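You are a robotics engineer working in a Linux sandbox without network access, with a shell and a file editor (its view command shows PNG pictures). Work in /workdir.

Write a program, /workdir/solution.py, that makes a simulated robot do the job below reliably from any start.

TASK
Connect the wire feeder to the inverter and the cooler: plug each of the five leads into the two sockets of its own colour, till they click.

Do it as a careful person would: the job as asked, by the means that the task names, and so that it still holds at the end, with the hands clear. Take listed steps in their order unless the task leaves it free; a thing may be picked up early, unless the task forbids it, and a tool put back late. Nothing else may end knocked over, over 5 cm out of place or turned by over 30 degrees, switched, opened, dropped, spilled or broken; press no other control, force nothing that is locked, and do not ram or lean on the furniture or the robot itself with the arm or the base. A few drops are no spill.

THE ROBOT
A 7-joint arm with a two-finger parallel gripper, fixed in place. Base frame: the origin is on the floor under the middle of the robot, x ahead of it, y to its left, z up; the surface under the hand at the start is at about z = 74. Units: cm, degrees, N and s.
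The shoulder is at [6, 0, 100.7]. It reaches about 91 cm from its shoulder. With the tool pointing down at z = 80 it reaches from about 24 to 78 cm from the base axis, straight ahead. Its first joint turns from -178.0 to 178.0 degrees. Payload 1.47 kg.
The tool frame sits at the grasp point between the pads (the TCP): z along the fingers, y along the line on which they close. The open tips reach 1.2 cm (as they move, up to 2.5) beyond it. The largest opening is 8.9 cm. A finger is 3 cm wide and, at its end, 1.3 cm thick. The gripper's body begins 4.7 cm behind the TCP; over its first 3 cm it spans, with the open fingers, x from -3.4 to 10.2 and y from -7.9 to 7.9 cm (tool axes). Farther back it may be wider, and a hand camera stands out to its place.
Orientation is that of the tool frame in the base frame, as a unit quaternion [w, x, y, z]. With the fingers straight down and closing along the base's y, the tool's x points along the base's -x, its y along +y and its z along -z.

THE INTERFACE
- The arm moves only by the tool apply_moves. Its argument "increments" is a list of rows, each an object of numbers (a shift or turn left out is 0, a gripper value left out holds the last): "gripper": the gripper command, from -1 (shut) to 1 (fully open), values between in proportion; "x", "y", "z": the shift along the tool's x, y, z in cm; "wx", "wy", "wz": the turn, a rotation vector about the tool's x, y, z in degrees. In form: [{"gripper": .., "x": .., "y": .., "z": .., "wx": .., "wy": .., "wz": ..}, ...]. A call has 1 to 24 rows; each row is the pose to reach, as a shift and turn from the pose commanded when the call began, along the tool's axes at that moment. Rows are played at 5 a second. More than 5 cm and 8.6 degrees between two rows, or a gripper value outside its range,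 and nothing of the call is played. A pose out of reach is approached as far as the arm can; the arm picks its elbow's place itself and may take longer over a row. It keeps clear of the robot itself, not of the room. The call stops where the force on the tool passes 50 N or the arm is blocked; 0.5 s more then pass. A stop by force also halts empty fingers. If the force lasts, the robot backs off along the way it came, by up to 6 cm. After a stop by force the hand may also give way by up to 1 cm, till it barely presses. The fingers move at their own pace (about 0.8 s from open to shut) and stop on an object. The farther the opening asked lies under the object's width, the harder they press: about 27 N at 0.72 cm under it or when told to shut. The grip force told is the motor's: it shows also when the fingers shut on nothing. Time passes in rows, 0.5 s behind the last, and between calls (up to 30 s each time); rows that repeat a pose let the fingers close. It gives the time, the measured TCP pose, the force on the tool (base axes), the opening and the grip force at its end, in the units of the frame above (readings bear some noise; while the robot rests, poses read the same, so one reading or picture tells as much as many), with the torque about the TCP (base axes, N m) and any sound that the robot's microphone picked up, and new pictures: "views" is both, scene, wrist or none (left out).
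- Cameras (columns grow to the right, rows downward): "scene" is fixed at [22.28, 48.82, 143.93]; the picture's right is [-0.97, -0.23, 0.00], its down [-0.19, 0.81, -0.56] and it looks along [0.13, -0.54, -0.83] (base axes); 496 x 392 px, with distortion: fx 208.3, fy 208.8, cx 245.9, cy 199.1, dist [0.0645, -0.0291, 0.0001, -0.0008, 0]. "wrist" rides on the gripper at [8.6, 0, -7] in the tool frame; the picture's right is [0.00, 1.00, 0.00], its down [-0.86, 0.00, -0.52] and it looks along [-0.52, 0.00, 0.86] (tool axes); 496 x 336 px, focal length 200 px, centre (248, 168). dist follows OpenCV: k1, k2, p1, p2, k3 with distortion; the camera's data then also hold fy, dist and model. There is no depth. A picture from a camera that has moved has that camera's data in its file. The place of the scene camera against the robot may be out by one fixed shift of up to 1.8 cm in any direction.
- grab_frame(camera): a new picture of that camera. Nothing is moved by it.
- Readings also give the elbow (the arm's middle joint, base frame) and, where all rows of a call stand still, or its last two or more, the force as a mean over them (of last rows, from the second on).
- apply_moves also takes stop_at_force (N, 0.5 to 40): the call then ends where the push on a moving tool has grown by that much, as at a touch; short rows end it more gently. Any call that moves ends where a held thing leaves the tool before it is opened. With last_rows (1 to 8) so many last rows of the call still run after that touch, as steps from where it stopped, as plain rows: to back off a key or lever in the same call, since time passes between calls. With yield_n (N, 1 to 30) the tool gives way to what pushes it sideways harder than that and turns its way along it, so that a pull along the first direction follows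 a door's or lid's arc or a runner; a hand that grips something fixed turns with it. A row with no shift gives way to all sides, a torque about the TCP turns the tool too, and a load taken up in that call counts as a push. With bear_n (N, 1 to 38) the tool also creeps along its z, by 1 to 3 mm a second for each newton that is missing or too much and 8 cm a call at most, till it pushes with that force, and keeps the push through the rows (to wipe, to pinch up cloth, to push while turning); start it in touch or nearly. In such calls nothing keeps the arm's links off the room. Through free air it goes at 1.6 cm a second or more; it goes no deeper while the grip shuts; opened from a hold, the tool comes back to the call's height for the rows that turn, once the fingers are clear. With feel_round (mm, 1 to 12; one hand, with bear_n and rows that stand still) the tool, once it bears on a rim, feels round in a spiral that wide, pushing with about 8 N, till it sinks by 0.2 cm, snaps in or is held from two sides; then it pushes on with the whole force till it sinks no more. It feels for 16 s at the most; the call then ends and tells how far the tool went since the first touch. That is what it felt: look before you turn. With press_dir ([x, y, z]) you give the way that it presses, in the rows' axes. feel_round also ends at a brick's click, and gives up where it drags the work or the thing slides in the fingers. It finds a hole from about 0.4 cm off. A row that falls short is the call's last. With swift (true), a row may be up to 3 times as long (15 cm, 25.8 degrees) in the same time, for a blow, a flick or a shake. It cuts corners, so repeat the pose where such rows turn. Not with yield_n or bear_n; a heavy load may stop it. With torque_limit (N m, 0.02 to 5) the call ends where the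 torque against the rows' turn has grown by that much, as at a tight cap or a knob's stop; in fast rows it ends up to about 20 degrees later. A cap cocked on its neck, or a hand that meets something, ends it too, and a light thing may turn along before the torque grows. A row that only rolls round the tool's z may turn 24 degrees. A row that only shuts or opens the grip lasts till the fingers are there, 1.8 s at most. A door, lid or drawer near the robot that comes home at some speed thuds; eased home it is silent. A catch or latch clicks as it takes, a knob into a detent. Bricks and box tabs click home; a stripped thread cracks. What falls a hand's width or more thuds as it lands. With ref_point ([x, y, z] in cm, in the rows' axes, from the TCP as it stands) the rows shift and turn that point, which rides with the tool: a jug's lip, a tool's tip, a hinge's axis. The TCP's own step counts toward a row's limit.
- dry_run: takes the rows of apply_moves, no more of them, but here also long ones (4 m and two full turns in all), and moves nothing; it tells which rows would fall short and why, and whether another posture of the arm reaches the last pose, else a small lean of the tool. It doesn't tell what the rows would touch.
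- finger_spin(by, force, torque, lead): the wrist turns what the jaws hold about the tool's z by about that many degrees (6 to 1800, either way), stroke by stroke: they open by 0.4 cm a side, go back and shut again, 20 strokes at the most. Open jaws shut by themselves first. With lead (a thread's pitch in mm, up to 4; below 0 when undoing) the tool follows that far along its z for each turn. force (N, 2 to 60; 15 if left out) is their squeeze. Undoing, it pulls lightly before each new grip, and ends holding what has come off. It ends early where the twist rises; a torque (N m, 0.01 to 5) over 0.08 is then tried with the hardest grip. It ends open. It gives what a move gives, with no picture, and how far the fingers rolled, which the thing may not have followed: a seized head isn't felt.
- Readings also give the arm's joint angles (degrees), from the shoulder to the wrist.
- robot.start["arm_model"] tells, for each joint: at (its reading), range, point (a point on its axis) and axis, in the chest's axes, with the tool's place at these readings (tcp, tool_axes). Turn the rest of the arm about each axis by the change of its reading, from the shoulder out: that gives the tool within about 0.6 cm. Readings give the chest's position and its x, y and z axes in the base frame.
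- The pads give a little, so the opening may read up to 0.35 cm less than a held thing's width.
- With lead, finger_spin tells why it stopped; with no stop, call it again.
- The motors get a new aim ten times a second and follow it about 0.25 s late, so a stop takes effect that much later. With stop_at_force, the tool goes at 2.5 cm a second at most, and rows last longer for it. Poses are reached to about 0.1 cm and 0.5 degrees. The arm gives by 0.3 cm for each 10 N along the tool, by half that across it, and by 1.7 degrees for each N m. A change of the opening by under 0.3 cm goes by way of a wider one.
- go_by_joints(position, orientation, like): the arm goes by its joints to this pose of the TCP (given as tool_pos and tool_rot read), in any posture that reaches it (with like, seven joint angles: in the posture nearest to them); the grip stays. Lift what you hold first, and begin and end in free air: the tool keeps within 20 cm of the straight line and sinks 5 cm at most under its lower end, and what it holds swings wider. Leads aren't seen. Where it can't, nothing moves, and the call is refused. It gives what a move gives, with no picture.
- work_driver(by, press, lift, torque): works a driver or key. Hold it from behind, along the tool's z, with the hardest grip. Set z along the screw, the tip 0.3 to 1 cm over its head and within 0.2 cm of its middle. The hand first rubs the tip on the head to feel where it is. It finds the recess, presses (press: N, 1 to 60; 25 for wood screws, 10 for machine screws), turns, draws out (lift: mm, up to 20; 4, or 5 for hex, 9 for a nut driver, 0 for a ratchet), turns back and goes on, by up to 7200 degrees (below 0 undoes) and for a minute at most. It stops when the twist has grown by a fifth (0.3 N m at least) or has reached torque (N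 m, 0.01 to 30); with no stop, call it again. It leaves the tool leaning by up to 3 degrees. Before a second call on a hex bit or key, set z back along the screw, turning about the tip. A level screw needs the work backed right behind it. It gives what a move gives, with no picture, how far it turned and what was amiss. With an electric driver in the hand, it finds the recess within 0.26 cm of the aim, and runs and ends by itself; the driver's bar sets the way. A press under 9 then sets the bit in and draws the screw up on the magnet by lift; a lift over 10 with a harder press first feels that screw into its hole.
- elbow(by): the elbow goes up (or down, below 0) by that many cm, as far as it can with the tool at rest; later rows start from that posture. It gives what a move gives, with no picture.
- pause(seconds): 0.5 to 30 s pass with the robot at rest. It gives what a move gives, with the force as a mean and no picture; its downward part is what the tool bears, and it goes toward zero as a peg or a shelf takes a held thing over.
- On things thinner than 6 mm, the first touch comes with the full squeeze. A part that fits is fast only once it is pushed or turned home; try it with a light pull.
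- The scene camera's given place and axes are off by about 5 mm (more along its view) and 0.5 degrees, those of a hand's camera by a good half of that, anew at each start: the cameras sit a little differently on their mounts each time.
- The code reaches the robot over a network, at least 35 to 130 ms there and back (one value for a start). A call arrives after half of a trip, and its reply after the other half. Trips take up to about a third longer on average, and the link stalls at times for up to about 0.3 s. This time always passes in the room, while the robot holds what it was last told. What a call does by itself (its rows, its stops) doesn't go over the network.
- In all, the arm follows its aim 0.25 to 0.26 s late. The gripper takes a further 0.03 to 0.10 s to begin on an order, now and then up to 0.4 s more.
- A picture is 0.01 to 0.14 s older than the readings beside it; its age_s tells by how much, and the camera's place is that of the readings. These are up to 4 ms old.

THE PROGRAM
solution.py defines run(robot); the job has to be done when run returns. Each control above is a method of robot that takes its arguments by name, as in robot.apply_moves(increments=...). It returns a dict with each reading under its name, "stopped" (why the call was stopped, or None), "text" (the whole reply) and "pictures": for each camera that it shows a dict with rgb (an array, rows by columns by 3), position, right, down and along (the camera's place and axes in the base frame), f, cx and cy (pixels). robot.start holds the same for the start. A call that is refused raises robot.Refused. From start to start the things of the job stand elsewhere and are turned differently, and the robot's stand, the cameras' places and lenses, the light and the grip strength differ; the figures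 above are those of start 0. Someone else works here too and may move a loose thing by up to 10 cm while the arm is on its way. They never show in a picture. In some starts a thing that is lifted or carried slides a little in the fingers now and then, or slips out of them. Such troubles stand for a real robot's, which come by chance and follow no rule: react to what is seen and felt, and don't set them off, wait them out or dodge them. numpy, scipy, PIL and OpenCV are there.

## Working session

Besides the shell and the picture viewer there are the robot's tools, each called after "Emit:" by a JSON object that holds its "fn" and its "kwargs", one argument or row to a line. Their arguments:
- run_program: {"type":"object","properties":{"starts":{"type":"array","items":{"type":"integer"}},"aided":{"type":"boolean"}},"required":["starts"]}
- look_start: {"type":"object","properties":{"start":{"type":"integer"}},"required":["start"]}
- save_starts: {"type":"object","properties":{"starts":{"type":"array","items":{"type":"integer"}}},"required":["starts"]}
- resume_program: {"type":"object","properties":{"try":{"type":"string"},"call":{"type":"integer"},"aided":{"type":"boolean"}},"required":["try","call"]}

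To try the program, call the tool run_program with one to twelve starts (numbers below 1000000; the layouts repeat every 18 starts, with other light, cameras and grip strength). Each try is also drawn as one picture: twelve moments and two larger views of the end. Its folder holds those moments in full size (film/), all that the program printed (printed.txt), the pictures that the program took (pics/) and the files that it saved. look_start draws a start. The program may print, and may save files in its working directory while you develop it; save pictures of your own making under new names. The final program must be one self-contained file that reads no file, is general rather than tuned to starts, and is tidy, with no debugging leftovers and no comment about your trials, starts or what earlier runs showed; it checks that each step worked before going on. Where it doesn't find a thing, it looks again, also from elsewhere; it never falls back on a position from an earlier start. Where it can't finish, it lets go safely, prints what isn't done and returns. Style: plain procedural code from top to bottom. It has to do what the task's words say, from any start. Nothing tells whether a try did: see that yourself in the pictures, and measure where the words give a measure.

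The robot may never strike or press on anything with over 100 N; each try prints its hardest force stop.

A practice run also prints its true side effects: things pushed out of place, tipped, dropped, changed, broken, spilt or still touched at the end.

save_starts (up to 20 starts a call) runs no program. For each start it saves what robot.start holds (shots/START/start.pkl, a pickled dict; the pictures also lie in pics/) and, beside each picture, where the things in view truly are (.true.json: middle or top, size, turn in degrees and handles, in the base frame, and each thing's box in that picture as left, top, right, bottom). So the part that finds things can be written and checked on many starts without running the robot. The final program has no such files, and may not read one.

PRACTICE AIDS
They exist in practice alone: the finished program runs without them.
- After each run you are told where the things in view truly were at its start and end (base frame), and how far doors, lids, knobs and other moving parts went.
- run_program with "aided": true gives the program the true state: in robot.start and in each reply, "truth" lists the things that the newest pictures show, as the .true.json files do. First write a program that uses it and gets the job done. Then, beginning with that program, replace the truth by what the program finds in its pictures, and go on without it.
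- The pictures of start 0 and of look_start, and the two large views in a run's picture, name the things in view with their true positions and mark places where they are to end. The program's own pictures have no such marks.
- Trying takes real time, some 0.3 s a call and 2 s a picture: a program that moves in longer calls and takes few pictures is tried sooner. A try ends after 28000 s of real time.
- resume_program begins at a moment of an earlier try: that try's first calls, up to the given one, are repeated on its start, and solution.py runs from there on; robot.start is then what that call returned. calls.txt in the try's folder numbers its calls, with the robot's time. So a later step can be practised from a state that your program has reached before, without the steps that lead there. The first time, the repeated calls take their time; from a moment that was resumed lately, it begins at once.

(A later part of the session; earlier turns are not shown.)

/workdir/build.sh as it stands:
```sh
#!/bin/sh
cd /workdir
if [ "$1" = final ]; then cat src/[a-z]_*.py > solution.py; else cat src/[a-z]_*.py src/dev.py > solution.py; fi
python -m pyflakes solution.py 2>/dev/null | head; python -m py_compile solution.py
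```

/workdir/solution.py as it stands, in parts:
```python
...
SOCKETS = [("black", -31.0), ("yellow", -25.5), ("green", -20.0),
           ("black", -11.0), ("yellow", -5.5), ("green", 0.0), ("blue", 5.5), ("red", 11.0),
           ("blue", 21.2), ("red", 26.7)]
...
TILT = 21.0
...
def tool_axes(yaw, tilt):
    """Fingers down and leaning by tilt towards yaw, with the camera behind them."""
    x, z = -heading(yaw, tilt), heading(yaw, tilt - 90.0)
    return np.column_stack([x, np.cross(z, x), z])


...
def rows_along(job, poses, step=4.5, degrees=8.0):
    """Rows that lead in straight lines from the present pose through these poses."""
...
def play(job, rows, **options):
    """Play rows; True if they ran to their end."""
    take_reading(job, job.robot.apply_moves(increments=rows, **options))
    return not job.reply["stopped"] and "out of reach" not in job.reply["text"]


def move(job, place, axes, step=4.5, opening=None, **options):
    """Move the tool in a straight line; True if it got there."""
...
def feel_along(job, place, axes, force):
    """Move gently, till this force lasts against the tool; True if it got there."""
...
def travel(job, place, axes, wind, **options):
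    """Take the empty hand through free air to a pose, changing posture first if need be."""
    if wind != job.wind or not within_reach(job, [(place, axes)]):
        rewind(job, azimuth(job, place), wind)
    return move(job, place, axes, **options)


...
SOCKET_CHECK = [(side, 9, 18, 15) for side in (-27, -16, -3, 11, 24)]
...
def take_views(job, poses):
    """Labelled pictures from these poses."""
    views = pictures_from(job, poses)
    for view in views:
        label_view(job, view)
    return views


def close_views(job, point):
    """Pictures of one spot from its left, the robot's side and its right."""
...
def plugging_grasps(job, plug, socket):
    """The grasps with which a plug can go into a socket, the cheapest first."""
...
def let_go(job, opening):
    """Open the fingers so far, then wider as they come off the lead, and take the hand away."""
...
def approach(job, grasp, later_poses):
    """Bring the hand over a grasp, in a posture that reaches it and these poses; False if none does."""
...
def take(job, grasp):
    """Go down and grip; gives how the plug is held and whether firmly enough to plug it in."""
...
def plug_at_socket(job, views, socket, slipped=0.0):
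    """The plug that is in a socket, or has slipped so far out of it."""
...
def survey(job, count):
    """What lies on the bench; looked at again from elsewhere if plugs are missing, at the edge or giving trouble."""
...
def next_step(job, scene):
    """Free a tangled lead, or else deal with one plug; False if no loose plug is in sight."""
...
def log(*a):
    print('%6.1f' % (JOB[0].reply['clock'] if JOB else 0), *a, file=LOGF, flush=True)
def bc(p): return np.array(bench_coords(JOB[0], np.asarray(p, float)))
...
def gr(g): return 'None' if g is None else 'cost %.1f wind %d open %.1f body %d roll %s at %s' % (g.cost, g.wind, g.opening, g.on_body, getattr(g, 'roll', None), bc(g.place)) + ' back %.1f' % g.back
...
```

View /workdir/tmp/a.png

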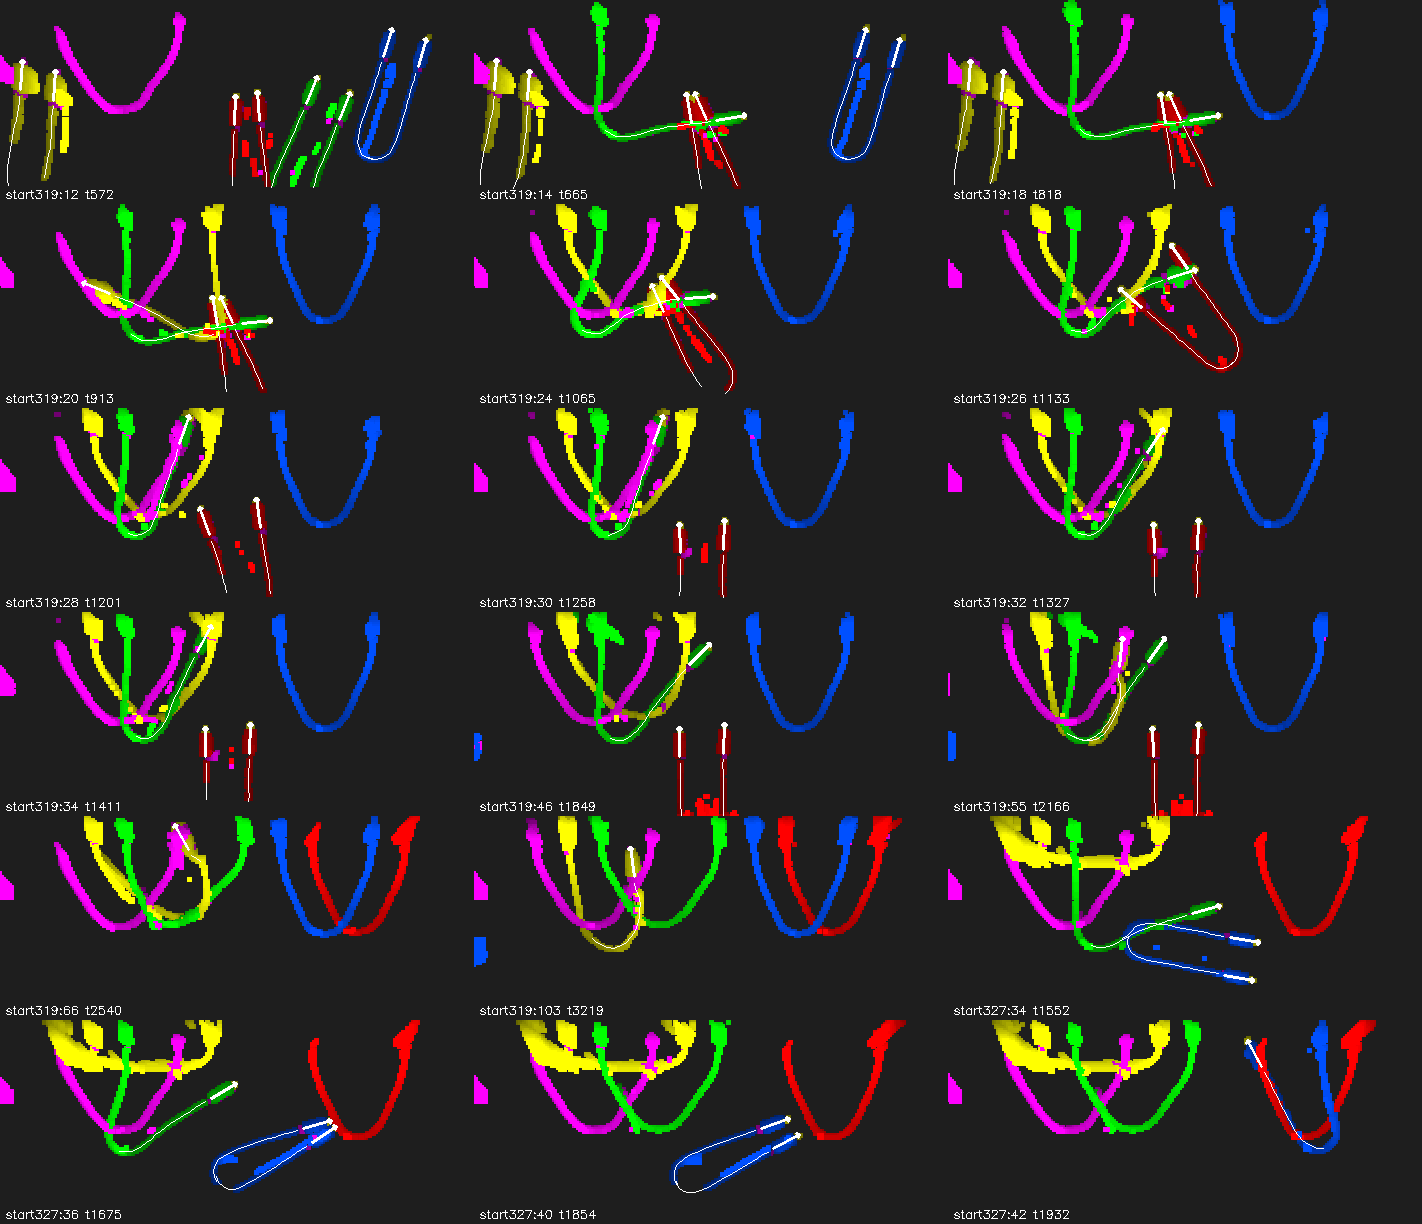

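```bash
cd /workdir && ./build.sh && cat >> solution.py <<'EOF'

def true_out(job, socket, tag):
    r = job.robot.grab_frame(camera='wrist')
    T = [t for t in r.get('truth', []) if t['name'] == SOCKETS[socket][0] + ' plug']
    if not T: return log(tag, 'unseen')
    t = min(T, key=lambda t: np.linalg.norm(t['centre'] - job.sockets[socket]))
    log(tag, 'true', np.round(bc(t['centre']), 2).tolist(), 'tilt', t.get('tilt'), 'tool', np.round(bc(job.place), 2).tolist(), 'F', np.round([job.force @ job.right, job.force @ job.inward, job.force[2]], 1).tolist(), job.reply.get('heard'), r.get('heard'), {k: v for k, v in t.items() if k not in ('name', 'centre', 'size', 'yaw', 'tilt', 'box')} if tag == 'gripped' else '')

def grip_seated(job, socket):
    views = close_views(job, job.sockets[socket] - 8 * job.inward) + take_views(job, SOCKET_CHECK[1:4])
    job.plugged.discard(socket)
    plug = plug_at_socket(job, views, socket)
    g = plugging_grasps(job, plug, socket)[0]
    log('grasp', gr(g))
    approach(job, g, [])
    take(job, g)
    true_out(job, socket, 'gripped')
    return g

def connect_leads(job):
    for count in range(8):
        if len(job.plugged) >= 2: break
        try:
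            next_step(job, survey(job, count))
        except Trouble: pass
    a, b = sorted(job.plugged)
    g = grip_seated(job, a)
    start, axes = job.place, job.axes
    for d in list(np.arange(0.1, 1.21, 0.1)) + list(np.arange(1.1, -0.5, -0.1)):
        play(job, rows_along(job, [(start - d * job.inward, axes)]) * 3)
        true_out(job, a, 'pull %.1f' % d)
    job.plugged.add(a)
    let_go(job, g.width + 1.2)
    true_out(job, a, 'let go')
    for force, out in ((6, 3.0), (6, 5.5), (12, 3.0), (12, 5.5), (20, 3.0)):
        axes = tool_axes(job.yaw, TILT)
        p = job.sockets[b] - out * job.inward - 2.5 * axes[:, 2]
        travel(job, p - 10 * axes[:, 2], axes, 1, opening=0.0)
        move(job, p - 3 * axes[:, 2], axes)
        feel_along(job, p + 3 * axes[:, 2], axes, force)
        true_out(job, b, 'pressed %d at %.1f' % (force, out))
        move(job, p - 10 * axes[:, 2], axes, opening=8.9)
        true_out(job, b, '   after')
    g = grip_seated(job, b)
    start, axes = job.place, job.axes
    for d in list(np.arange(-0.1, -0.81, -0.1)) + list(np.arange(-0.4, 1.3, 0.2)):
        play(job, rows_along(job, [(start - d * job.inward, axes)]) * 3)
        true_out(job, b, 'pull %.1f' % d)
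EOF
grep -h "socket [0-9] True" runs/02[124]*/log.txt | awk '{a[$3]=a[$3]" "$5} END{for(k=0;k<10;k++)print k,a[k]}'
```

```text
0  3.7 3.7 3.7 3.7 3.6 3.6 3.6 3.5 3.7 3.6 3.6 3.7 3.7 3.7 3.7 3.7 3.7 3.7 3.8 3.6 3.7 3.6 3.6 3.7 3.6 3.8 3.7 3.7 3.7 3.7 3.5 3.7 3.6 3.7 3.6 3.7 3.7 3.6 3.7 3.6 3.7 2.8 3.7 3.6
1  3.4 3.3 3.4 3.3 3.4 3.4 3.4 3.4 3.5 3.3 3.3 3.3 3.3 3.3 3.4 3.3 3.3 3.3 3.3 3.4 3.3 3.5 3.4 3.4 3.4 3.4 3.4 3.4 3.5 3.4 3.5 3.4 3.4 3.4 3.5 3.5 3.4 3.4 3.5 3.3 3.4 3.4 4.4 3.4 3.5
2  3.0 3.1 3.1 3.1 3.1 3.0 3.0 2.9 3.1 3.0 3.0 3.1 3.2 3.1 3.2 3.1 3.2 3.1 3.1 3.1 3.1 3.1 3.1 3.1 3.0 3.0 3.0 3.1 3.2 3.0 3.2 3.0 3.2 3.0 3.0 3.1 3.1 3.0 3.1 3.2 3.0 3.0 3.1 3.1 3.1
3  3.7 3.8 3.7 3.8 3.8 3.8 3.7 3.7 3.7 3.7 3.7 3.8 3.8 3.8 3.9 3.8 3.9 3.8 3.9 3.8 3.8 3.8 3.7 3.7 3.8 3.7 3.7 3.8 4.0 3.9 3.7 3.8 3.8 3.8 3.8 3.7 3.7 3.8 3.7 3.7
4  3.4 3.4 3.4 3.4 3.5 3.5 3.4 3.4 3.4 3.4 3.4 3.6 3.4 3.4 3.4 3.3 3.3 3.3 3.3 3.4 3.4 3.5 0.0 3.5 3.4 3.3 3.4 3.4 3.4 3.3 3.4 3.3 3.4 0.0 3.4 3.5 3.3 3.4 3.5 3.5 3.4 3.4 3.6 3.4 3.5
5  3.1 3.1 3.1 3.1 3.1 3.1 3.0 2.9 3.1 3.0 3.1 3.1 3.1 3.1 3.1 3.1 3.1 3.1 3.1 3.1 3.1 3.1 3.1 3.1 3.0 3.0 3.0 3.0 3.0 3.1 3.1 3.1 3.1 3.1 3.1 3.1 3.0 3.0 3.1 3.0 3.1 3.2 3.1 3.1
6  3.2 3.2 3.2 3.1 3.2 3.2 3.1 3.2 3.2 3.1 3.1 3.2 3.2 3.2 3.2 3.2 3.2 3.2 3.1 3.2 3.1 3.1 3.2 3.2 3.2 3.2 3.1 3.2 3.1 3.2 3.3 3.1 3.2 3.1 3.1 3.2 3.2 3.2 3.2 3.2 3.2 3.2 3.1 3.2 3.2
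7  3.2 3.2 3.2 3.2 3.2 3.2 3.1 3.2 3.1 3.2 3.2 3.2 3.2 3.2 3.2 3.1 3.1 3.2 3.2 3.1 3.2 3.2 3.2 3.2 3.1 3.1 3.1 3.3 3.2 3.2 3.1 3.2 3.2 3.3 3.3 3.2 3.2 3.2 3.6 3.2 3.2
8  3.1 3.2 3.2 3.1 3.1 3.2 3.1 3.1 3.1 3.1 3.1 3.0 3.1 3.1 3.2 3.1 3.1 3.2 3.2 3.1 3.2 3.0 3.3 3.3 3.1 3.1 3.1 3.1 3.1 3.1 3.2 3.1 3.1 3.1 3.0 3.1 3.1 3.2 3.1 3.1 3.2 3.1 3.2 3.2 3.2
9  3.2 3.2 3.2 3.2 3.2 3.3 3.1 3.2 3.1 3.2 3.2 3.1 3.2 3.2 3.2 3.3 3.3 3.2 3.2 3.2 4.0 3.2 3.1 3.1 3.2 3.2 3.2 3.2 3.2 3.1 3.3 3.2 3.2 3.2 3.2 3.2 3.2 3.2 3.2 3.3 3.2 3.2 3.2 3.3
```

Emit:
{"fn": "run_program", "kwargs": {
  "starts": [13,3],
  "aided": true
}}

```text
start 13: the program ran to its end; ended at 658 s after 445 calls; force stops 0; side effects: none; picture: runs/025_start13/film.png
truly, at the start (base frame, cm): yellow control lead middle [49.5, 24.5, 74.5]; yellow plug middle [61.5, 23.7, 74.9], turned -108.0 degrees; yellow plug middle [59.6, 18.0, 74.9], turned -108.0 degrees; black power lead middle [42.2, 4.3, 74.6]; black plug middle [53.2, -0.2, 75.1], turned -127.0 degrees; black plug middle [49.6, -5.0, 75.1], turned -127.0 degrees; red water hose middle [51.3, -12.6, 74.5]; red plug middle [63.2, -11.6, 74.8], turned -100.0 degrees; red plug middle [62.2, -17.6, 74.8], turned -100.0 degrees; green gas hose middle [41.6, -22.2, 74.5]; green plug middle [53.3, -25.0, 74.8], turned -118.0 degrees; green plug middle [50.5, -30.3, 74.8], turned -118.0 degrees; blue water hose middle [49.2, -37.1, 74.5]; blue plug middle [61.2, -37.6, 74.8], turned -107.0 degrees; blue plug middle [59.5, -43.4, 74.8], turned -107.0 degrees
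truly, at the end (base frame, cm): yellow control lead middle [43.1, 21.9, 74.5]; yellow plug middle [55.5, 23.4, 74.9], turned -94.0 degrees; yellow plug middle [53.7, 17.7, 74.9], turned -93.0 degrees; black power lead middle [55.0, 13.2, 75.9]; black plug middle [66.8, 16.9, 78.9], turned -88.0 degrees; black plug middle [65.5, 5.7, 75.2], turned -109.0 degrees; red water hose middle [51.3, -12.6, 74.5]; red plug middle [63.2, -11.6, 74.8], turned -100.0 degrees; red plug middle [62.2, -17.6, 74.8], turned -100.0 degrees; green gas hose middle [41.6, -22.2, 74.5]; green plug middle [53.3, -25.0, 74.8], turned -118.0 degrees; green plug middle [50.5, -30.3, 74.8], turned -118.0 degrees; blue water hose middle [49.2, -37.1, 74.5]; blue plug middle [61.2, -37.6, 74.8], turned -107.0 degrees; blue plug middle [59.5, -43.4, 74.8], turned -107.0 degrees

start 3: the program ran to its end; ended at 531 s after 398 calls; force stops 0; side effects: none; picture: runs/025_start3/film.png
truly, at the start (base frame, cm): yellow control lead middle [42.1, 10.9, 74.5]; yellow plug middle [53.6, 14.5, 74.9], turned -87.0 degrees; yellow plug middle [53.9, 8.5, 74.9], turned -87.0 degrees; black power lead middle [45.1, 2.0, 74.6]; black plug middle [57.0, 1.9, 75.1], turned -105.0 degrees; black plug middle [55.5, -3.9, 75.1], turned -105.0 degrees; red water hose middle [42.9, -13.7, 74.5]; red plug middle [54.8, -12.2, 74.8], turned -97.0 degrees; red plug middle [54.1, -18.2, 74.8], turned -97.0 degrees; green gas hose middle [40.4, -34.8, 74.8]; green plug middle [48.1, -25.6, 74.8], turned -53.0 degrees; green plug middle [50.9, -29.5, 74.9], turned -50.0 degrees; blue water hose middle [45.0, -34.3, 75.3]; blue plug middle [54.1, -41.6, 75.0], turned -141.0 degrees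; blue plug middle [52.4, -43.2, 74.9], turned -128.0 degrees
truly, at the end (base frame, cm): yellow control lead middle [37.4, 13.2, 74.5]; yellow plug middle [48.7, 15.9, 74.9], turned -89.0 degrees; yellow plug middle [49.0, 13.5, 74.9], turned -76.0 degrees; black power lead middle [54.7, 12.5, 76.6]; black plug middle [66.8, 16.9, 79.0], turned -88.0 degrees; black plug middle [64.7, 3.8, 75.2], turned -116.0 degrees; red water hose middle [42.9, -13.7, 74.5]; red plug middle [54.8, -12.2, 74.8], turned -97.0 degrees; red plug middle [54.1, -18.2, 74.8], turned -97.0 degrees; green gas hose middle [40.4, -34.8, 74.8]; green plug middle [48.1, -25.6, 74.8], turned -53.0 degrees; green plug middle [50.9, -29.5, 74.9], turned -50.0 degrees; blue water hose middle [45.0, -34.3, 75.3]; blue plug middle [54.1, -41.6, 75.0], turned -141.0 degrees; blue plug middle [52.4, -43.2, 74.9], turned -128.0 degrees
```

```bash
cd /workdir; for r in 025_start13 025_start3; do echo == $r; grep -nE "gripped|pull|let go|pressed|after|push" runs/$r/log.txt | cut -c1-220 | head -70; done
```

```text
== 025_start13
27: 302.7   pushed True tip err [-0.09, 1.25, -0.24]
34: 402.8   pushed True tip err [-0.02, 1.24, -0.27]
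38: 462.7 gripped true [-31.0, 1.81, 5.02] tilt 91 tool [-31.04, 2.97, 6.52] F [-0.8, -0.2, -0.0] None None {'foot_top_z': [77.8, 80.1]}
39: 464.0 pull 0.1 true [-31.0, 1.81, 5.02] tilt 91 tool [-31.04, 2.98, 6.51] F [-1.4, 2.6, 0.1] None None 
40: 465.4 pull 0.2 true [-31.0, 1.81, 5.02] tilt 91 tool [-31.04, 2.98, 6.51] F [-1.7, 6.6, -0.2] None None 
41: 466.7 pull 0.3 true [-31.0, 2.01, 5.02] tilt 90 tool [-31.03, 3.22, 6.52] F [-1.9, 9.8, -0.2] None None 
42: 468.1 pull 0.4 true [-31.0, 2.11, 5.02] tilt 90 tool [-31.03, 3.3, 6.55] F [-1.9, 9.8, 0.2] None None 
43: 469.4 pull 0.5 true [-31.0, 2.51, 5.02] tilt 91 tool [-31.02, 3.73, 6.52] F [-0.8, 3.1, -0.1] None None 
44: 471.5 pull 0.6 true [-31.0, 2.51, 5.02] tilt 90 tool [-31.0, 3.72, 6.55] F [-0.5, 0.7, 0.1] None None 
45: 472.9 pull 0.7 true [-31.0, 2.51, 5.02] tilt 90 tool [-31.02, 3.72, 6.55] F [1.8, -2.1, 0.1] None None 
46: 474.2 pull 0.8 true [-31.0, 2.51, 5.02] tilt 91 tool [-31.03, 3.73, 6.53] F [1.8, 0.6, -0.2] None None 
47: 475.6 pull 0.9 true [-31.0, 2.51, 5.02] tilt 90 tool [-31.0, 3.74, 6.55] F [2.2, 2.7, 0.1] None None 
49: 477.0 pull 1.0 true [-31.1, 2.81, 5.02] tilt 90 tool [-31.05, 4.03, 6.53] F [2.9, 0.5, 0.1] pop None 
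50: 478.3 pull 1.1 true [-31.1, 2.81, 5.02] tilt 90 tool [-31.05, 4.03, 6.53] F [3.2, 0.3, 0.5] None None 
51: 479.8 pull 1.2 true [-31.2, 3.11, 5.02] tilt 90 tool [-31.17, 4.3, 6.5] F [1.0, 0.1, 0.2] None None 
52: 481.9 pull 1.1 true [-31.0, 2.81, 5.02] tilt 91 tool [-31.04, 4.03, 6.5] F [0.4, 0.2, -0.0] None None 
53: 483.3 pull 1.0 true [-31.0, 2.81, 5.02] tilt 91 tool [-31.03, 4.04, 6.5] F [-0.0, 0.1, -0.0] None None 
54: 484.6 pull 0.9 true [-31.0, 2.71, 5.02] tilt 90 tool [-31.05, 3.91, 6.53] F [-0.0, -2.5, 0.4] None None 
55: 486.0 pull 0.8 true [-31.0, 2.71, 5.02] tilt 91 tool [-31.02, 3.85, 6.49] F [0.4, -4.4, 0.4] None None 
56: 487.3 pull 0.7 true [-31.0, 2.41, 5.02] tilt 90 tool [-31.03, 3.6, 6.52] F [1.0, -3.1, 0.9] None None 
57: 488.7 pull 0.6 true [-31.0, 2.41, 5.02] tilt 90 tool [-31.04, 3.59, 6.53] F [1.3, -2.9, 0.7] None None 
58: 490.1 pull 0.5 true [-31.0, 2.41, 5.02] tilt 91 tool [-31.03, 3.55, 6.5] F [0.7, -5.5, 1.8] None None 
59: 491.4 pull 0.4 true [-31.1, 2.31, 5.02] tilt 90 tool [-31.05, 3.47, 6.54] F [1.9, -8.4, 2.1] None None 
60: 492.8 pull 0.3 true [-31.0, 2.21, 5.02] tilt 91 tool [-31.04, 3.43, 6.51] F [1.3, -10.0, 3.5] None None 
61: 494.1 pull 0.2 true [-31.0, 1.91, 5.02] tilt 91 tool [-31.06, 3.1, 6.5] F [1.9, -10.4, 3.8] None None 
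63: 495.5 pull 0.1 true [-31.0, 1.91, 5.02] tilt 90 tool [-31.04, 3.05, 6.53] F [1.1, -9.7, 2.5] snap None 
64: 496.9 pull -0.0 true [-31.0, 1.81, 5.02] tilt 90 tool [-31.02, 2.96, 6.53] F [1.1, -10.0, 3.6] None None 
65: 498.2 pull -0.1 true [-31.1, 1.81, 5.02] tilt 91 tool [-31.05, 2.94, 6.51] F [1.7, -11.2, 3.8] None None 
66: 499.6 pull -0.2 true [-31.1, 1.71, 5.02] tilt 90 tool [-31.06, 2.93, 6.52] F [3.0, -15.8, 5.9] None None 
67: 500.9 pull -0.3 true [-31.1, 1.71, 5.02] tilt 90 tool [-31.05, 2.91, 6.53] F [3.1, -20.4, 7.9] None None 
68: 502.3 pull -0.4 true [-31.1, 1.81, 4.92] tilt 91 tool [-31.03, 2.84, 6.46] F [3.1, -25.3, 8.7] None None 
69: 521.0 let go true [-31.0, 1.81, 5.02] tilt 91 tool [-30.99, 12.01, 17.08] F [-0.8, -0.3, -0.3] None None 
72: 538.7 pressed 6 at 3.0 true [-11.2, 1.82, 4.92] tilt 93 tool [-11.0, 4.29, 8.26] F [-0.7, -6.4, 7.0] None None 
73: 540.4    after true [-11.2, 1.82, 4.92] tilt 92 tool [-11.03, 7.27, 16.32] F [0.1, -0.0, 0.6] None None 
76: 549.1 pressed 6 at 5.5 true [-11.2, 1.82, 4.72] tilt 96 tool [-10.95, 6.38, 6.95] F [1.3, -7.1, 6.3] None None 
77: 550.6    after true [-11.2, 1.92, 4.92] tilt 92 tool [-11.08, 9.74, 16.42] F [0.0, 0.1, 0.1] None None 
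80: 558.8 pressed 12 at 3.0 true [-11.2, 1.82, 4.82] tilt 95 tool [-11.07, 4.27, 8.19] F [-0.9, -8.2, 9.2] None None 
81: 560.2    after true [-11.2, 1.82, 4.92] tilt 92 tool [-10.91, 7.18, 16.25] F [0.3, -0.1, 1.2] None None 
84: 568.9 pressed 12 at 5.5 true [-11.2, 1.92, 4.72] tilt 97 tool [-10.93, 6.38, 6.86] F [0.5, -8.3, 8.0] None None 
85: 571.0    after true [-11.2, 1.92, 4.92] tilt 92 tool [-11.15, 9.61, 16.27] F [-0.3, 0.6, 0.6] None None 
89: 581.9 pressed 20 at 3.0 true [-11.1, 1.82, 4.72] tilt 96 tool [-11.04, 4.26, 8.08] F [-1.8, -12.3, 12.6] None None 
90: 583.4    after true [-11.2, 1.92, 4.92] tilt 92 tool [-11.0, 7.35, 16.11] F [0.3, 0.9, 0.7] None None 
94: 615.0 gripped true [-11.1, 1.92, 4.92] tilt 92 tool [-11.08, 3.02, 6.49] F [-2.5, -0.6, 0.3] None None {'foot_top_z': [77.7, 80.1]}
95: 616.4 pull -0.1 true [-11.1, 1.92, 4.92] tilt 92 tool [-11.08, 3.02, 6.49] F [-2.1, -2.4, 1.1] None None 
96: 617.7 pull -0.2 true [-11.1, 1.92, 4.92] tilt 92 tool [-11.08, 3.01, 6.5] F [-2.9, -6.4, 2.7] None None 
97: 619.1 pull -0.3 true [-11.1, 1.82, 4.92] tilt 92 tool [-11.09, 2.95, 6.46] F [-3.1, -12.4, 5.0] None None 
98: 620.4 pull -0.4 true [-11.1, 1.82, 4.92] tilt 92 tool [-11.07, 2.92, 6.48] F [-3.5, -18.9, 7.2] None None 
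99: 621.8 pull -0.5 true [-11.1, 1.82, 4.92] tilt 92 tool [-11.06, 2.8, 6.43] F [-3.4, -25.7, 9.6] None None 
100: 623.1 pull -0.6 true [-11.1, 1.82, 5.02] tilt 91 tool [-11.07, 2.4, 6.34] F [-3.2, -24.3, 7.7] None None 
101: 624.7 pull -0.7 true [-11.1, 1.82, 5.02] tilt 91 tool [-11.08, 2.4, 6.33] F [-3.3, -25.1, 5.7] None None 
102: 626.1 pull -0.8 true [-11.1, 1.82, 5.02] tilt 91 tool [-11.07, 2.37, 6.33] F [-2.5, -27.0, 4.3] None None 
103: 627.4 pull -0.4 true [-11.1, 1.82, 5.02] tilt 91 tool [-11.08, 2.38, 6.32] F [-2.1, -17.2, -1.6] None None 
104: 628.8 pull -0.2 true [-11.1, 1.82, 4.92] tilt 91 tool [-11.07, 2.39, 6.31] F [-2.4, -5.9, -6.8] None None 
105: 630.1 pull 0.0 true [-11.1, 1.82, 5.02] tilt 90 tool [-11.08, 2.42, 6.37] F [-1.8, 8.2, -15.5] None None 
106: 631.7 pull 0.2 true [-11.1, 1.92, 5.22] tilt 86 tool [-11.07, 2.77, 6.75] F [-1.1, 16.7, -16.5] None None 
107: 633.0 pull 0.4 true [-11.1, 1.92, 5.22] tilt 85 tool [-11.1, 3.01, 6.92] F [-1.4, 22.3, -13.9] None None 
109: 634.5 pull 0.6 true [-11.0, 3.22, 5.02] tilt 85 tool [-11.02, 4.44, 6.84] F [-0.9, 6.1, -2.5] pop None 
110: 635.8 pull 0.8 true [-11.1, 3.12, 4.52] tilt 85 tool [-11.07, 4.35, 6.34] F [-1.1, -11.4, 3.2] None None 
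111: 637.2 pull 1.0 true [-11.1, 3.12, 4.42] tilt 85 tool [-11.08, 4.35, 6.3] F [-1.5, -17.9, 3.6] None None 
112: 638.5 pull 1.2 true [-11.1, 3.12, 4.42] tilt 85 tool [-11.04, 4.37, 6.27] F [-0.3, -20.0, 1.8] None None 
== 025_start3
18: 198.5   pushed True tip err [-0.08, 1.15, -0.1]
25: 294.9   pushed True tip err [0.01, 1.12, -0.15]
29: 356.6 gripped true [-30.97, 1.72, 5.05] tilt 91 tool [-30.98, 3.06, 6.58] F [-1.6, -1.1, -0.1] None None {'foot_top_z': [77.8, 80.1]}
30: 357.9 pull 0.1 true [-30.97, 1.72, 5.05] tilt 91 tool [-30.97, 3.06, 6.58] F [-1.7, -1.5, -0.5] None None 
31: 359.1 pull 0.2 true [-30.97, 1.72, 5.05] tilt 91 tool [-30.98, 3.07, 6.56] F [-2.8, 6.4, 0.1] None None 
32: 360.3 pull 0.3 true [-30.97, 1.82, 5.05] tilt 91 tool [-31.0, 3.2, 6.57] F [-2.8, 9.8, 0.4] None None 
33: 361.5 pull 0.4 true [-30.97, 2.32, 5.05] tilt 90 tool [-30.94, 3.7, 6.61] F [-2.1, 4.5, 0.1] None None 
34: 362.8 pull 0.5 true [-30.97, 2.32, 5.05] tilt 90 tool [-30.95, 3.7, 6.61] F [-1.3, -0.4, -0.3] None None 
35: 364.0 pull 0.6 true [-30.97, 2.32, 4.95] tilt 91 tool [-30.98, 3.72, 6.56] F [-0.7, -0.3, 0.3] None None 
36: 365.2 pull 0.7 true [-30.97, 2.32, 5.05] tilt 90 tool [-30.95, 3.71, 6.61] F [-0.6, 2.1, 0.2] None None 
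37: 366.4 pull 0.8 true [-30.97, 2.42, 4.95] tilt 91 tool [-31.02, 3.75, 6.54] F [0.2, 3.3, 0.1] None None 
39: 367.7 pull 0.9 true [-30.97, 2.72, 5.05] tilt 91 tool [-30.95, 4.11, 6.58] F [1.4, 0.5, 0.4] pop None 
40: 368.9 pull 1.0 true [-30.97, 2.72, 5.05] tilt 91 tool [-31.0, 4.07, 6.58] F [2.2, -1.1, 0.2] None None 
41: 370.1 pull 1.1 true [-31.07, 2.82, 4.95] tilt 91 tool [-31.03, 4.2, 6.54] F [1.4, 0.0, -0.0] None None 
42: 371.4 pull 1.2 true [-30.97, 2.82, 5.05] tilt 91 tool [-30.95, 4.18, 6.62] F [0.8, -0.4, -0.0] None None 
43: 372.6 pull 1.1 true [-30.97, 2.82, 5.05] tilt 91 tool [-31.0, 4.18, 6.58] F [1.2, 0.0, -0.3] None None 
44: 373.8 pull 1.0 true [-30.97, 2.72, 5.05] tilt 91 tool [-30.97, 4.1, 6.58] F [1.0, -1.1, 0.2] None None 
45: 375.1 pull 0.9 true [-30.97, 2.62, 5.05] tilt 90 tool [-30.99, 4.01, 6.59] F [1.4, -3.1, 0.0] None None 
46: 376.3 pull 0.8 true [-30.97, 2.52, 4.95] tilt 91 tool [-31.0, 3.92, 6.56] F [1.5, -4.1, 0.7] None None 
47: 377.5 pull 0.7 true [-30.97, 2.32, 5.05] tilt 91 tool [-30.97, 3.7, 6.55] F [1.4, -3.1, 0.9] None None 
48: 378.8 pull 0.6 true [-30.97, 2.32, 5.05] tilt 91 tool [-30.97, 3.66, 6.57] F [0.4, -4.3, -0.0] None None 
49: 380.0 pull 0.5 true [-30.97, 2.32, 5.05] tilt 91 tool [-30.99, 3.65, 6.56] F [1.1, -5.2, -0.2] None None 
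50: 381.2 pull 0.4 true [-30.97, 2.22, 5.05] tilt 91 tool [-30.99, 3.57, 6.57] F [1.2, -7.5, 1.0] None None 
51: 382.4 pull 0.3 true [-30.97, 2.12, 5.05] tilt 91 tool [-30.98, 3.49, 6.57] F [1.2, -10.7, 2.1] None None 
52: 383.7 pull 0.2 true [-30.97, 1.92, 5.05] tilt 91 tool [-31.03, 3.23, 6.57] F [1.8, -10.4, 1.0] None None 
54: 384.9 pull 0.1 true [-30.97, 1.82, 5.05] tilt 91 tool [-30.99, 3.18, 6.57] F [1.5, -9.9, 1.2] snap None 
55: 386.1 pull -0.0 true [-30.97, 1.72, 5.05] tilt 91 tool [-30.99, 3.06, 6.57] F [0.6, -10.0, 1.0] None None 
56: 387.3 pull -0.1 true [-30.97, 1.72, 5.05] tilt 91 tool [-31.02, 3.03, 6.57] F [1.0, -10.5, 1.4] None None 
57: 388.6 pull -0.2 true [-31.07, 1.72, 5.05] tilt 91 tool [-31.02, 3.03, 6.56] F [1.0, -13.8, 2.6] None None 
58: 389.8 pull -0.3 true [-31.07, 1.62, 5.05] tilt 90 tool [-31.01, 3.03, 6.61] F [1.6, -20.8, 5.1] None None 
59: 391.0 pull -0.4 true [-31.07, 1.62, 5.05] tilt 90 tool [-31.01, 3.03, 6.6] F [2.4, -27.6, 8.0] None None 
60: 409.0 let go true [-30.97, 1.72, 5.05] tilt 91 tool [-30.95, 12.02, 16.86] F [0.4, -0.0, 0.0] None None 
63: 426.2 pressed 6 at 3.0 true [-11.17, 1.73, 4.85] tilt 94 tool [-10.93, 4.3, 8.25] F [0.3, -8.1, 8.3] None None 
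64: 427.2    after true [-11.17, 1.73, 4.95] tilt 92 tool [-11.3, 7.34, 16.34] F [-0.3, -1.2, -0.4] None None 
67: 434.6 pressed 6 at 5.5 true [-11.07, 1.73, 4.75] tilt 96 tool [-10.92, 6.38, 6.95] F [0.2, -8.6, 7.0] None None 
68: 436.0    after true [-11.17, 1.83, 4.95] tilt 92 tool [-11.13, 9.73, 16.4] F [-0.4, -0.7, 0.1] None None 
71: 443.8 pressed 12 at 3.0 true [-11.17, 1.73, 4.85] tilt 95 tool [-10.95, 4.26, 8.18] F [-0.1, -10.3, 10.0] None None 
72: 445.1    after true [-11.17, 1.73, 4.95] tilt 92 tool [-10.98, 7.25, 16.28] F [0.6, 0.2, -0.8] None None 
75: 453.2 pressed 12 at 5.5 true [-11.07, 1.83, 4.75] tilt 97 tool [-10.86, 6.46, 6.82] F [-0.3, -10.3, 8.0] None None 
76: 454.6    after true [-11.17, 1.83, 4.95] tilt 92 tool [-11.16, 9.73, 16.26] F [-0.2, 0.2, 0.7] None None 
80: 464.8 pressed 20 at 3.0 true [-11.07, 1.83, 4.75] tilt 96 tool [-11.08, 4.24, 8.05] F [-1.6, -12.0, 12.7] None None 
81: 466.0    after true [-11.17, 1.83, 4.95] tilt 92 tool [-11.01, 7.27, 16.0] F [0.1, -0.3, 0.9] None None 
85: 495.9 gripped true [-11.07, 1.83, 4.95] tilt 92 tool [-11.07, 3.06, 6.41] F [1.4, -0.1, 0.3] None None {'foot_top_z': [77.7, 80.1]}
86: 497.2 pull -0.1 true [-11.07, 1.83, 4.95] tilt 92 tool [-11.07, 3.05, 6.41] F [1.5, -2.2, 1.4] None None 
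87: 498.4 pull -0.2 true [-11.07, 1.83, 4.95] tilt 92 tool [-11.09, 3.05, 6.41] F [1.3, -6.6, 3.3] None None 
88: 499.6 pull -0.3 true [-11.07, 1.73, 4.95] tilt 92 tool [-11.07, 3.0, 6.41] F [1.4, -13.1, 6.1] None None 
89: 500.9 pull -0.4 true [-11.07, 1.73, 4.95] tilt 92 tool [-11.08, 2.96, 6.43] F [0.7, -20.1, 7.1] None None 
90: 502.1 pull -0.5 true [-11.07, 1.73, 4.95] tilt 92 tool [-11.04, 2.94, 6.42] F [0.5, -27.5, 10.4] None None 
91: 503.3 pull -0.6 true [-11.07, 1.73, 4.95] tilt 91 tool [-11.03, 2.32, 6.2] F [1.0, -25.2, 7.9] None None 
92: 504.5 pull -0.7 true [-11.07, 1.73, 4.95] tilt 91 tool [-11.03, 2.32, 6.2] F [1.3, -21.4, 4.9] None None 
93: 505.8 pull -0.8 true [-11.07, 1.73, 5.05] tilt 91 tool [-11.03, 2.31, 6.22] F [1.7, -21.2, 1.3] None None 
94: 507.0 pull -0.4 true [-11.07, 1.73, 5.05] tilt 91 tool [-11.03, 2.32, 6.2] F [2.1, -9.9, -4.3] None None 
95: 508.2 pull -0.2 true [-11.07, 1.73, 5.05] tilt 91 tool [-11.03, 2.33, 6.2] F [2.7, 5.4, -13.5] None None 
96: 509.5 pull 0.0 true [-11.07, 2.43, 5.15] tilt 88 tool [-11.08, 3.1, 6.37] F [3.5, 6.5, -14.9] None None 
98: 510.7 pull 0.2 true [-11.07, 2.73, 5.15] tilt 89 tool [-11.08, 3.34, 6.35] F [3.2, 4.1, -14.4] pop None 
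99: 511.9 pull 0.4 true [-11.47, 2.93, 5.95] tilt 90 tool [-11.48, 3.64, 7.19] F [0.1, -7.0, -3.6] None None 
100: 513.1 pull 0.6 true [-11.27, 3.03, 5.45] tilt 89 tool [-11.22, 3.64, 6.62] F [-2.3, -10.2, 1.3] None None 
101: 514.4 pull 0.8 true [-11.17, 3.03, 5.35] tilt 89 tool [-11.16, 3.65, 6.55] F [-2.7, -5.9, 0.8] None None 
102: 515.6 pull 1.0 true [-10.77, 3.13, 5.25] tilt 89 tool [-10.75, 3.75, 6.51] F [-0.6, 0.2, -0.8] None None 
103: 516.8 pull 1.2 true [-11.07, 3.63, 5.15] tilt 89 tool [-11.08, 4.24, 6.38] F [-1.0, 0.4, -0.8] None None 
```

```bash
cd /workdir; wc -l src/*; cat src/h_main.py; diff -rq src src_024
```

```text
  104 src/a_head.py
  181 src/b_arm.py
   61 src/c_pic.py
  127 src/d_sockets.py
   78 src/dev.py
  305 src/e_leads.py
  588 src/f_plan.py
  274 src/g_work.py
   72 src/h_main.py
 1790 total
# ---------------------------------------------------------------- the job

MOST_ROUNDS = 55


def survey(job, count):
    """What lies on the bench; looked at again from elsewhere if plugs are missing, at the edge or giving trouble."""
    def all_found(within):
        plugs = sum(scene.plugs.values(), [])
        return len(job.plugged) + sum(bench_coords(job, plug.centre)[1] < within for plug in plugs) == len(SOCKETS)

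    def look_also(poses):
        shift = (2.0 * (count % 3 - 1), 0, count % 2, 0)
        return read_scene(job, scene.views + take_views(job, np.add(poses, shift)), COLOURS)

    scene = read_scene(job, take_views(job, SURVEY), COLOURS)
    if not all_found(27.0) or any(stubborn(job, colour) for colour in scene.plugs):
        scene = look_also(NEAR_STRIP)
    return scene if all_found(np.inf) else look_also(SECOND_LOOK)


def next_step(job, scene):
    """Free a tangled lead, or else deal with one plug; False if no loose plug is in sight."""
    colour = tangled_lead(job, scene)
    if colour:
        untangle(job, scene, colour)
        return True
    task = choose_task(job, scene)
    if task:
        job.setbacks[task.plug.colour] += 1
        work_on(job, scene.views, task)
        job.setbacks[task.plug.colour] = max(job.setbacks[task.plug.colour] - 1, 0)
    return bool(task)


def connect_leads(job):
    """Look, take one step, and look again, until all the plugs are seen to be in."""
    idle = 0
    for count in range(MOST_ROUNDS):
        try:
            if "pop" in job.heard or idle or len(job.plugged) == len(SOCKETS):
                check_sockets(job)
                if len(job.plugged) == len(SOCKETS) and "pop" not in job.heard:
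                    return
            scene = survey(job, count)
            idle = 0 if next_step(job, scene) else idle + 1
            begun = [socket for socket in sorted(job.plugged) if free_sockets(job, SOCKETS[socket][0])]
            if idle >= 2 and begun:
                draw_into_view(job, scene.views, begun[idle % len(begun)])
        except Trouble as trouble:
            print(f"Going on after a setback: {trouble}.")


def run(robot):
    job = SimpleNamespace(robot=robot, arm=robot.start["arm_model"], chest=np.array(robot.start["chest position"]),
                          mount=np.zeros(6), heard=set(), plugged=set(), failed_grasps=[],
                          setbacks=Counter(), put_off=Counter(), snags=Counter(), hoists=Counter(),
                          tried_spots={colour: [] for colour in COLOURS})
    job.shoulder = job.chest + job.arm["point"][0]
    set_bench(job, ROUGH_TABLE_Z * UP, 0.0)
    take_reading(job, robot.start)
    try:
        find_sockets(job)
        measure_table(job, pictures_from(job, NEAR_STRIP))
        connect_leads(job)
    except (Trouble, robot.Refused) as trouble:
        print(f"Stopping: {trouble}.")
    if job.reply["grip_width"] < FULL_OPENING - 1.0:
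        let_go(job, 3.5)
    move(job, *home_pose(job, azimuth(job, job.place), job.wind))
    missing = [SOCKETS[k][0] for k in range(len(SOCKETS)) if k not in job.plugged]
    print("Not plugged in: " + ", ".join(missing) + "." if missing else "All ten plugs clicked in.")
```

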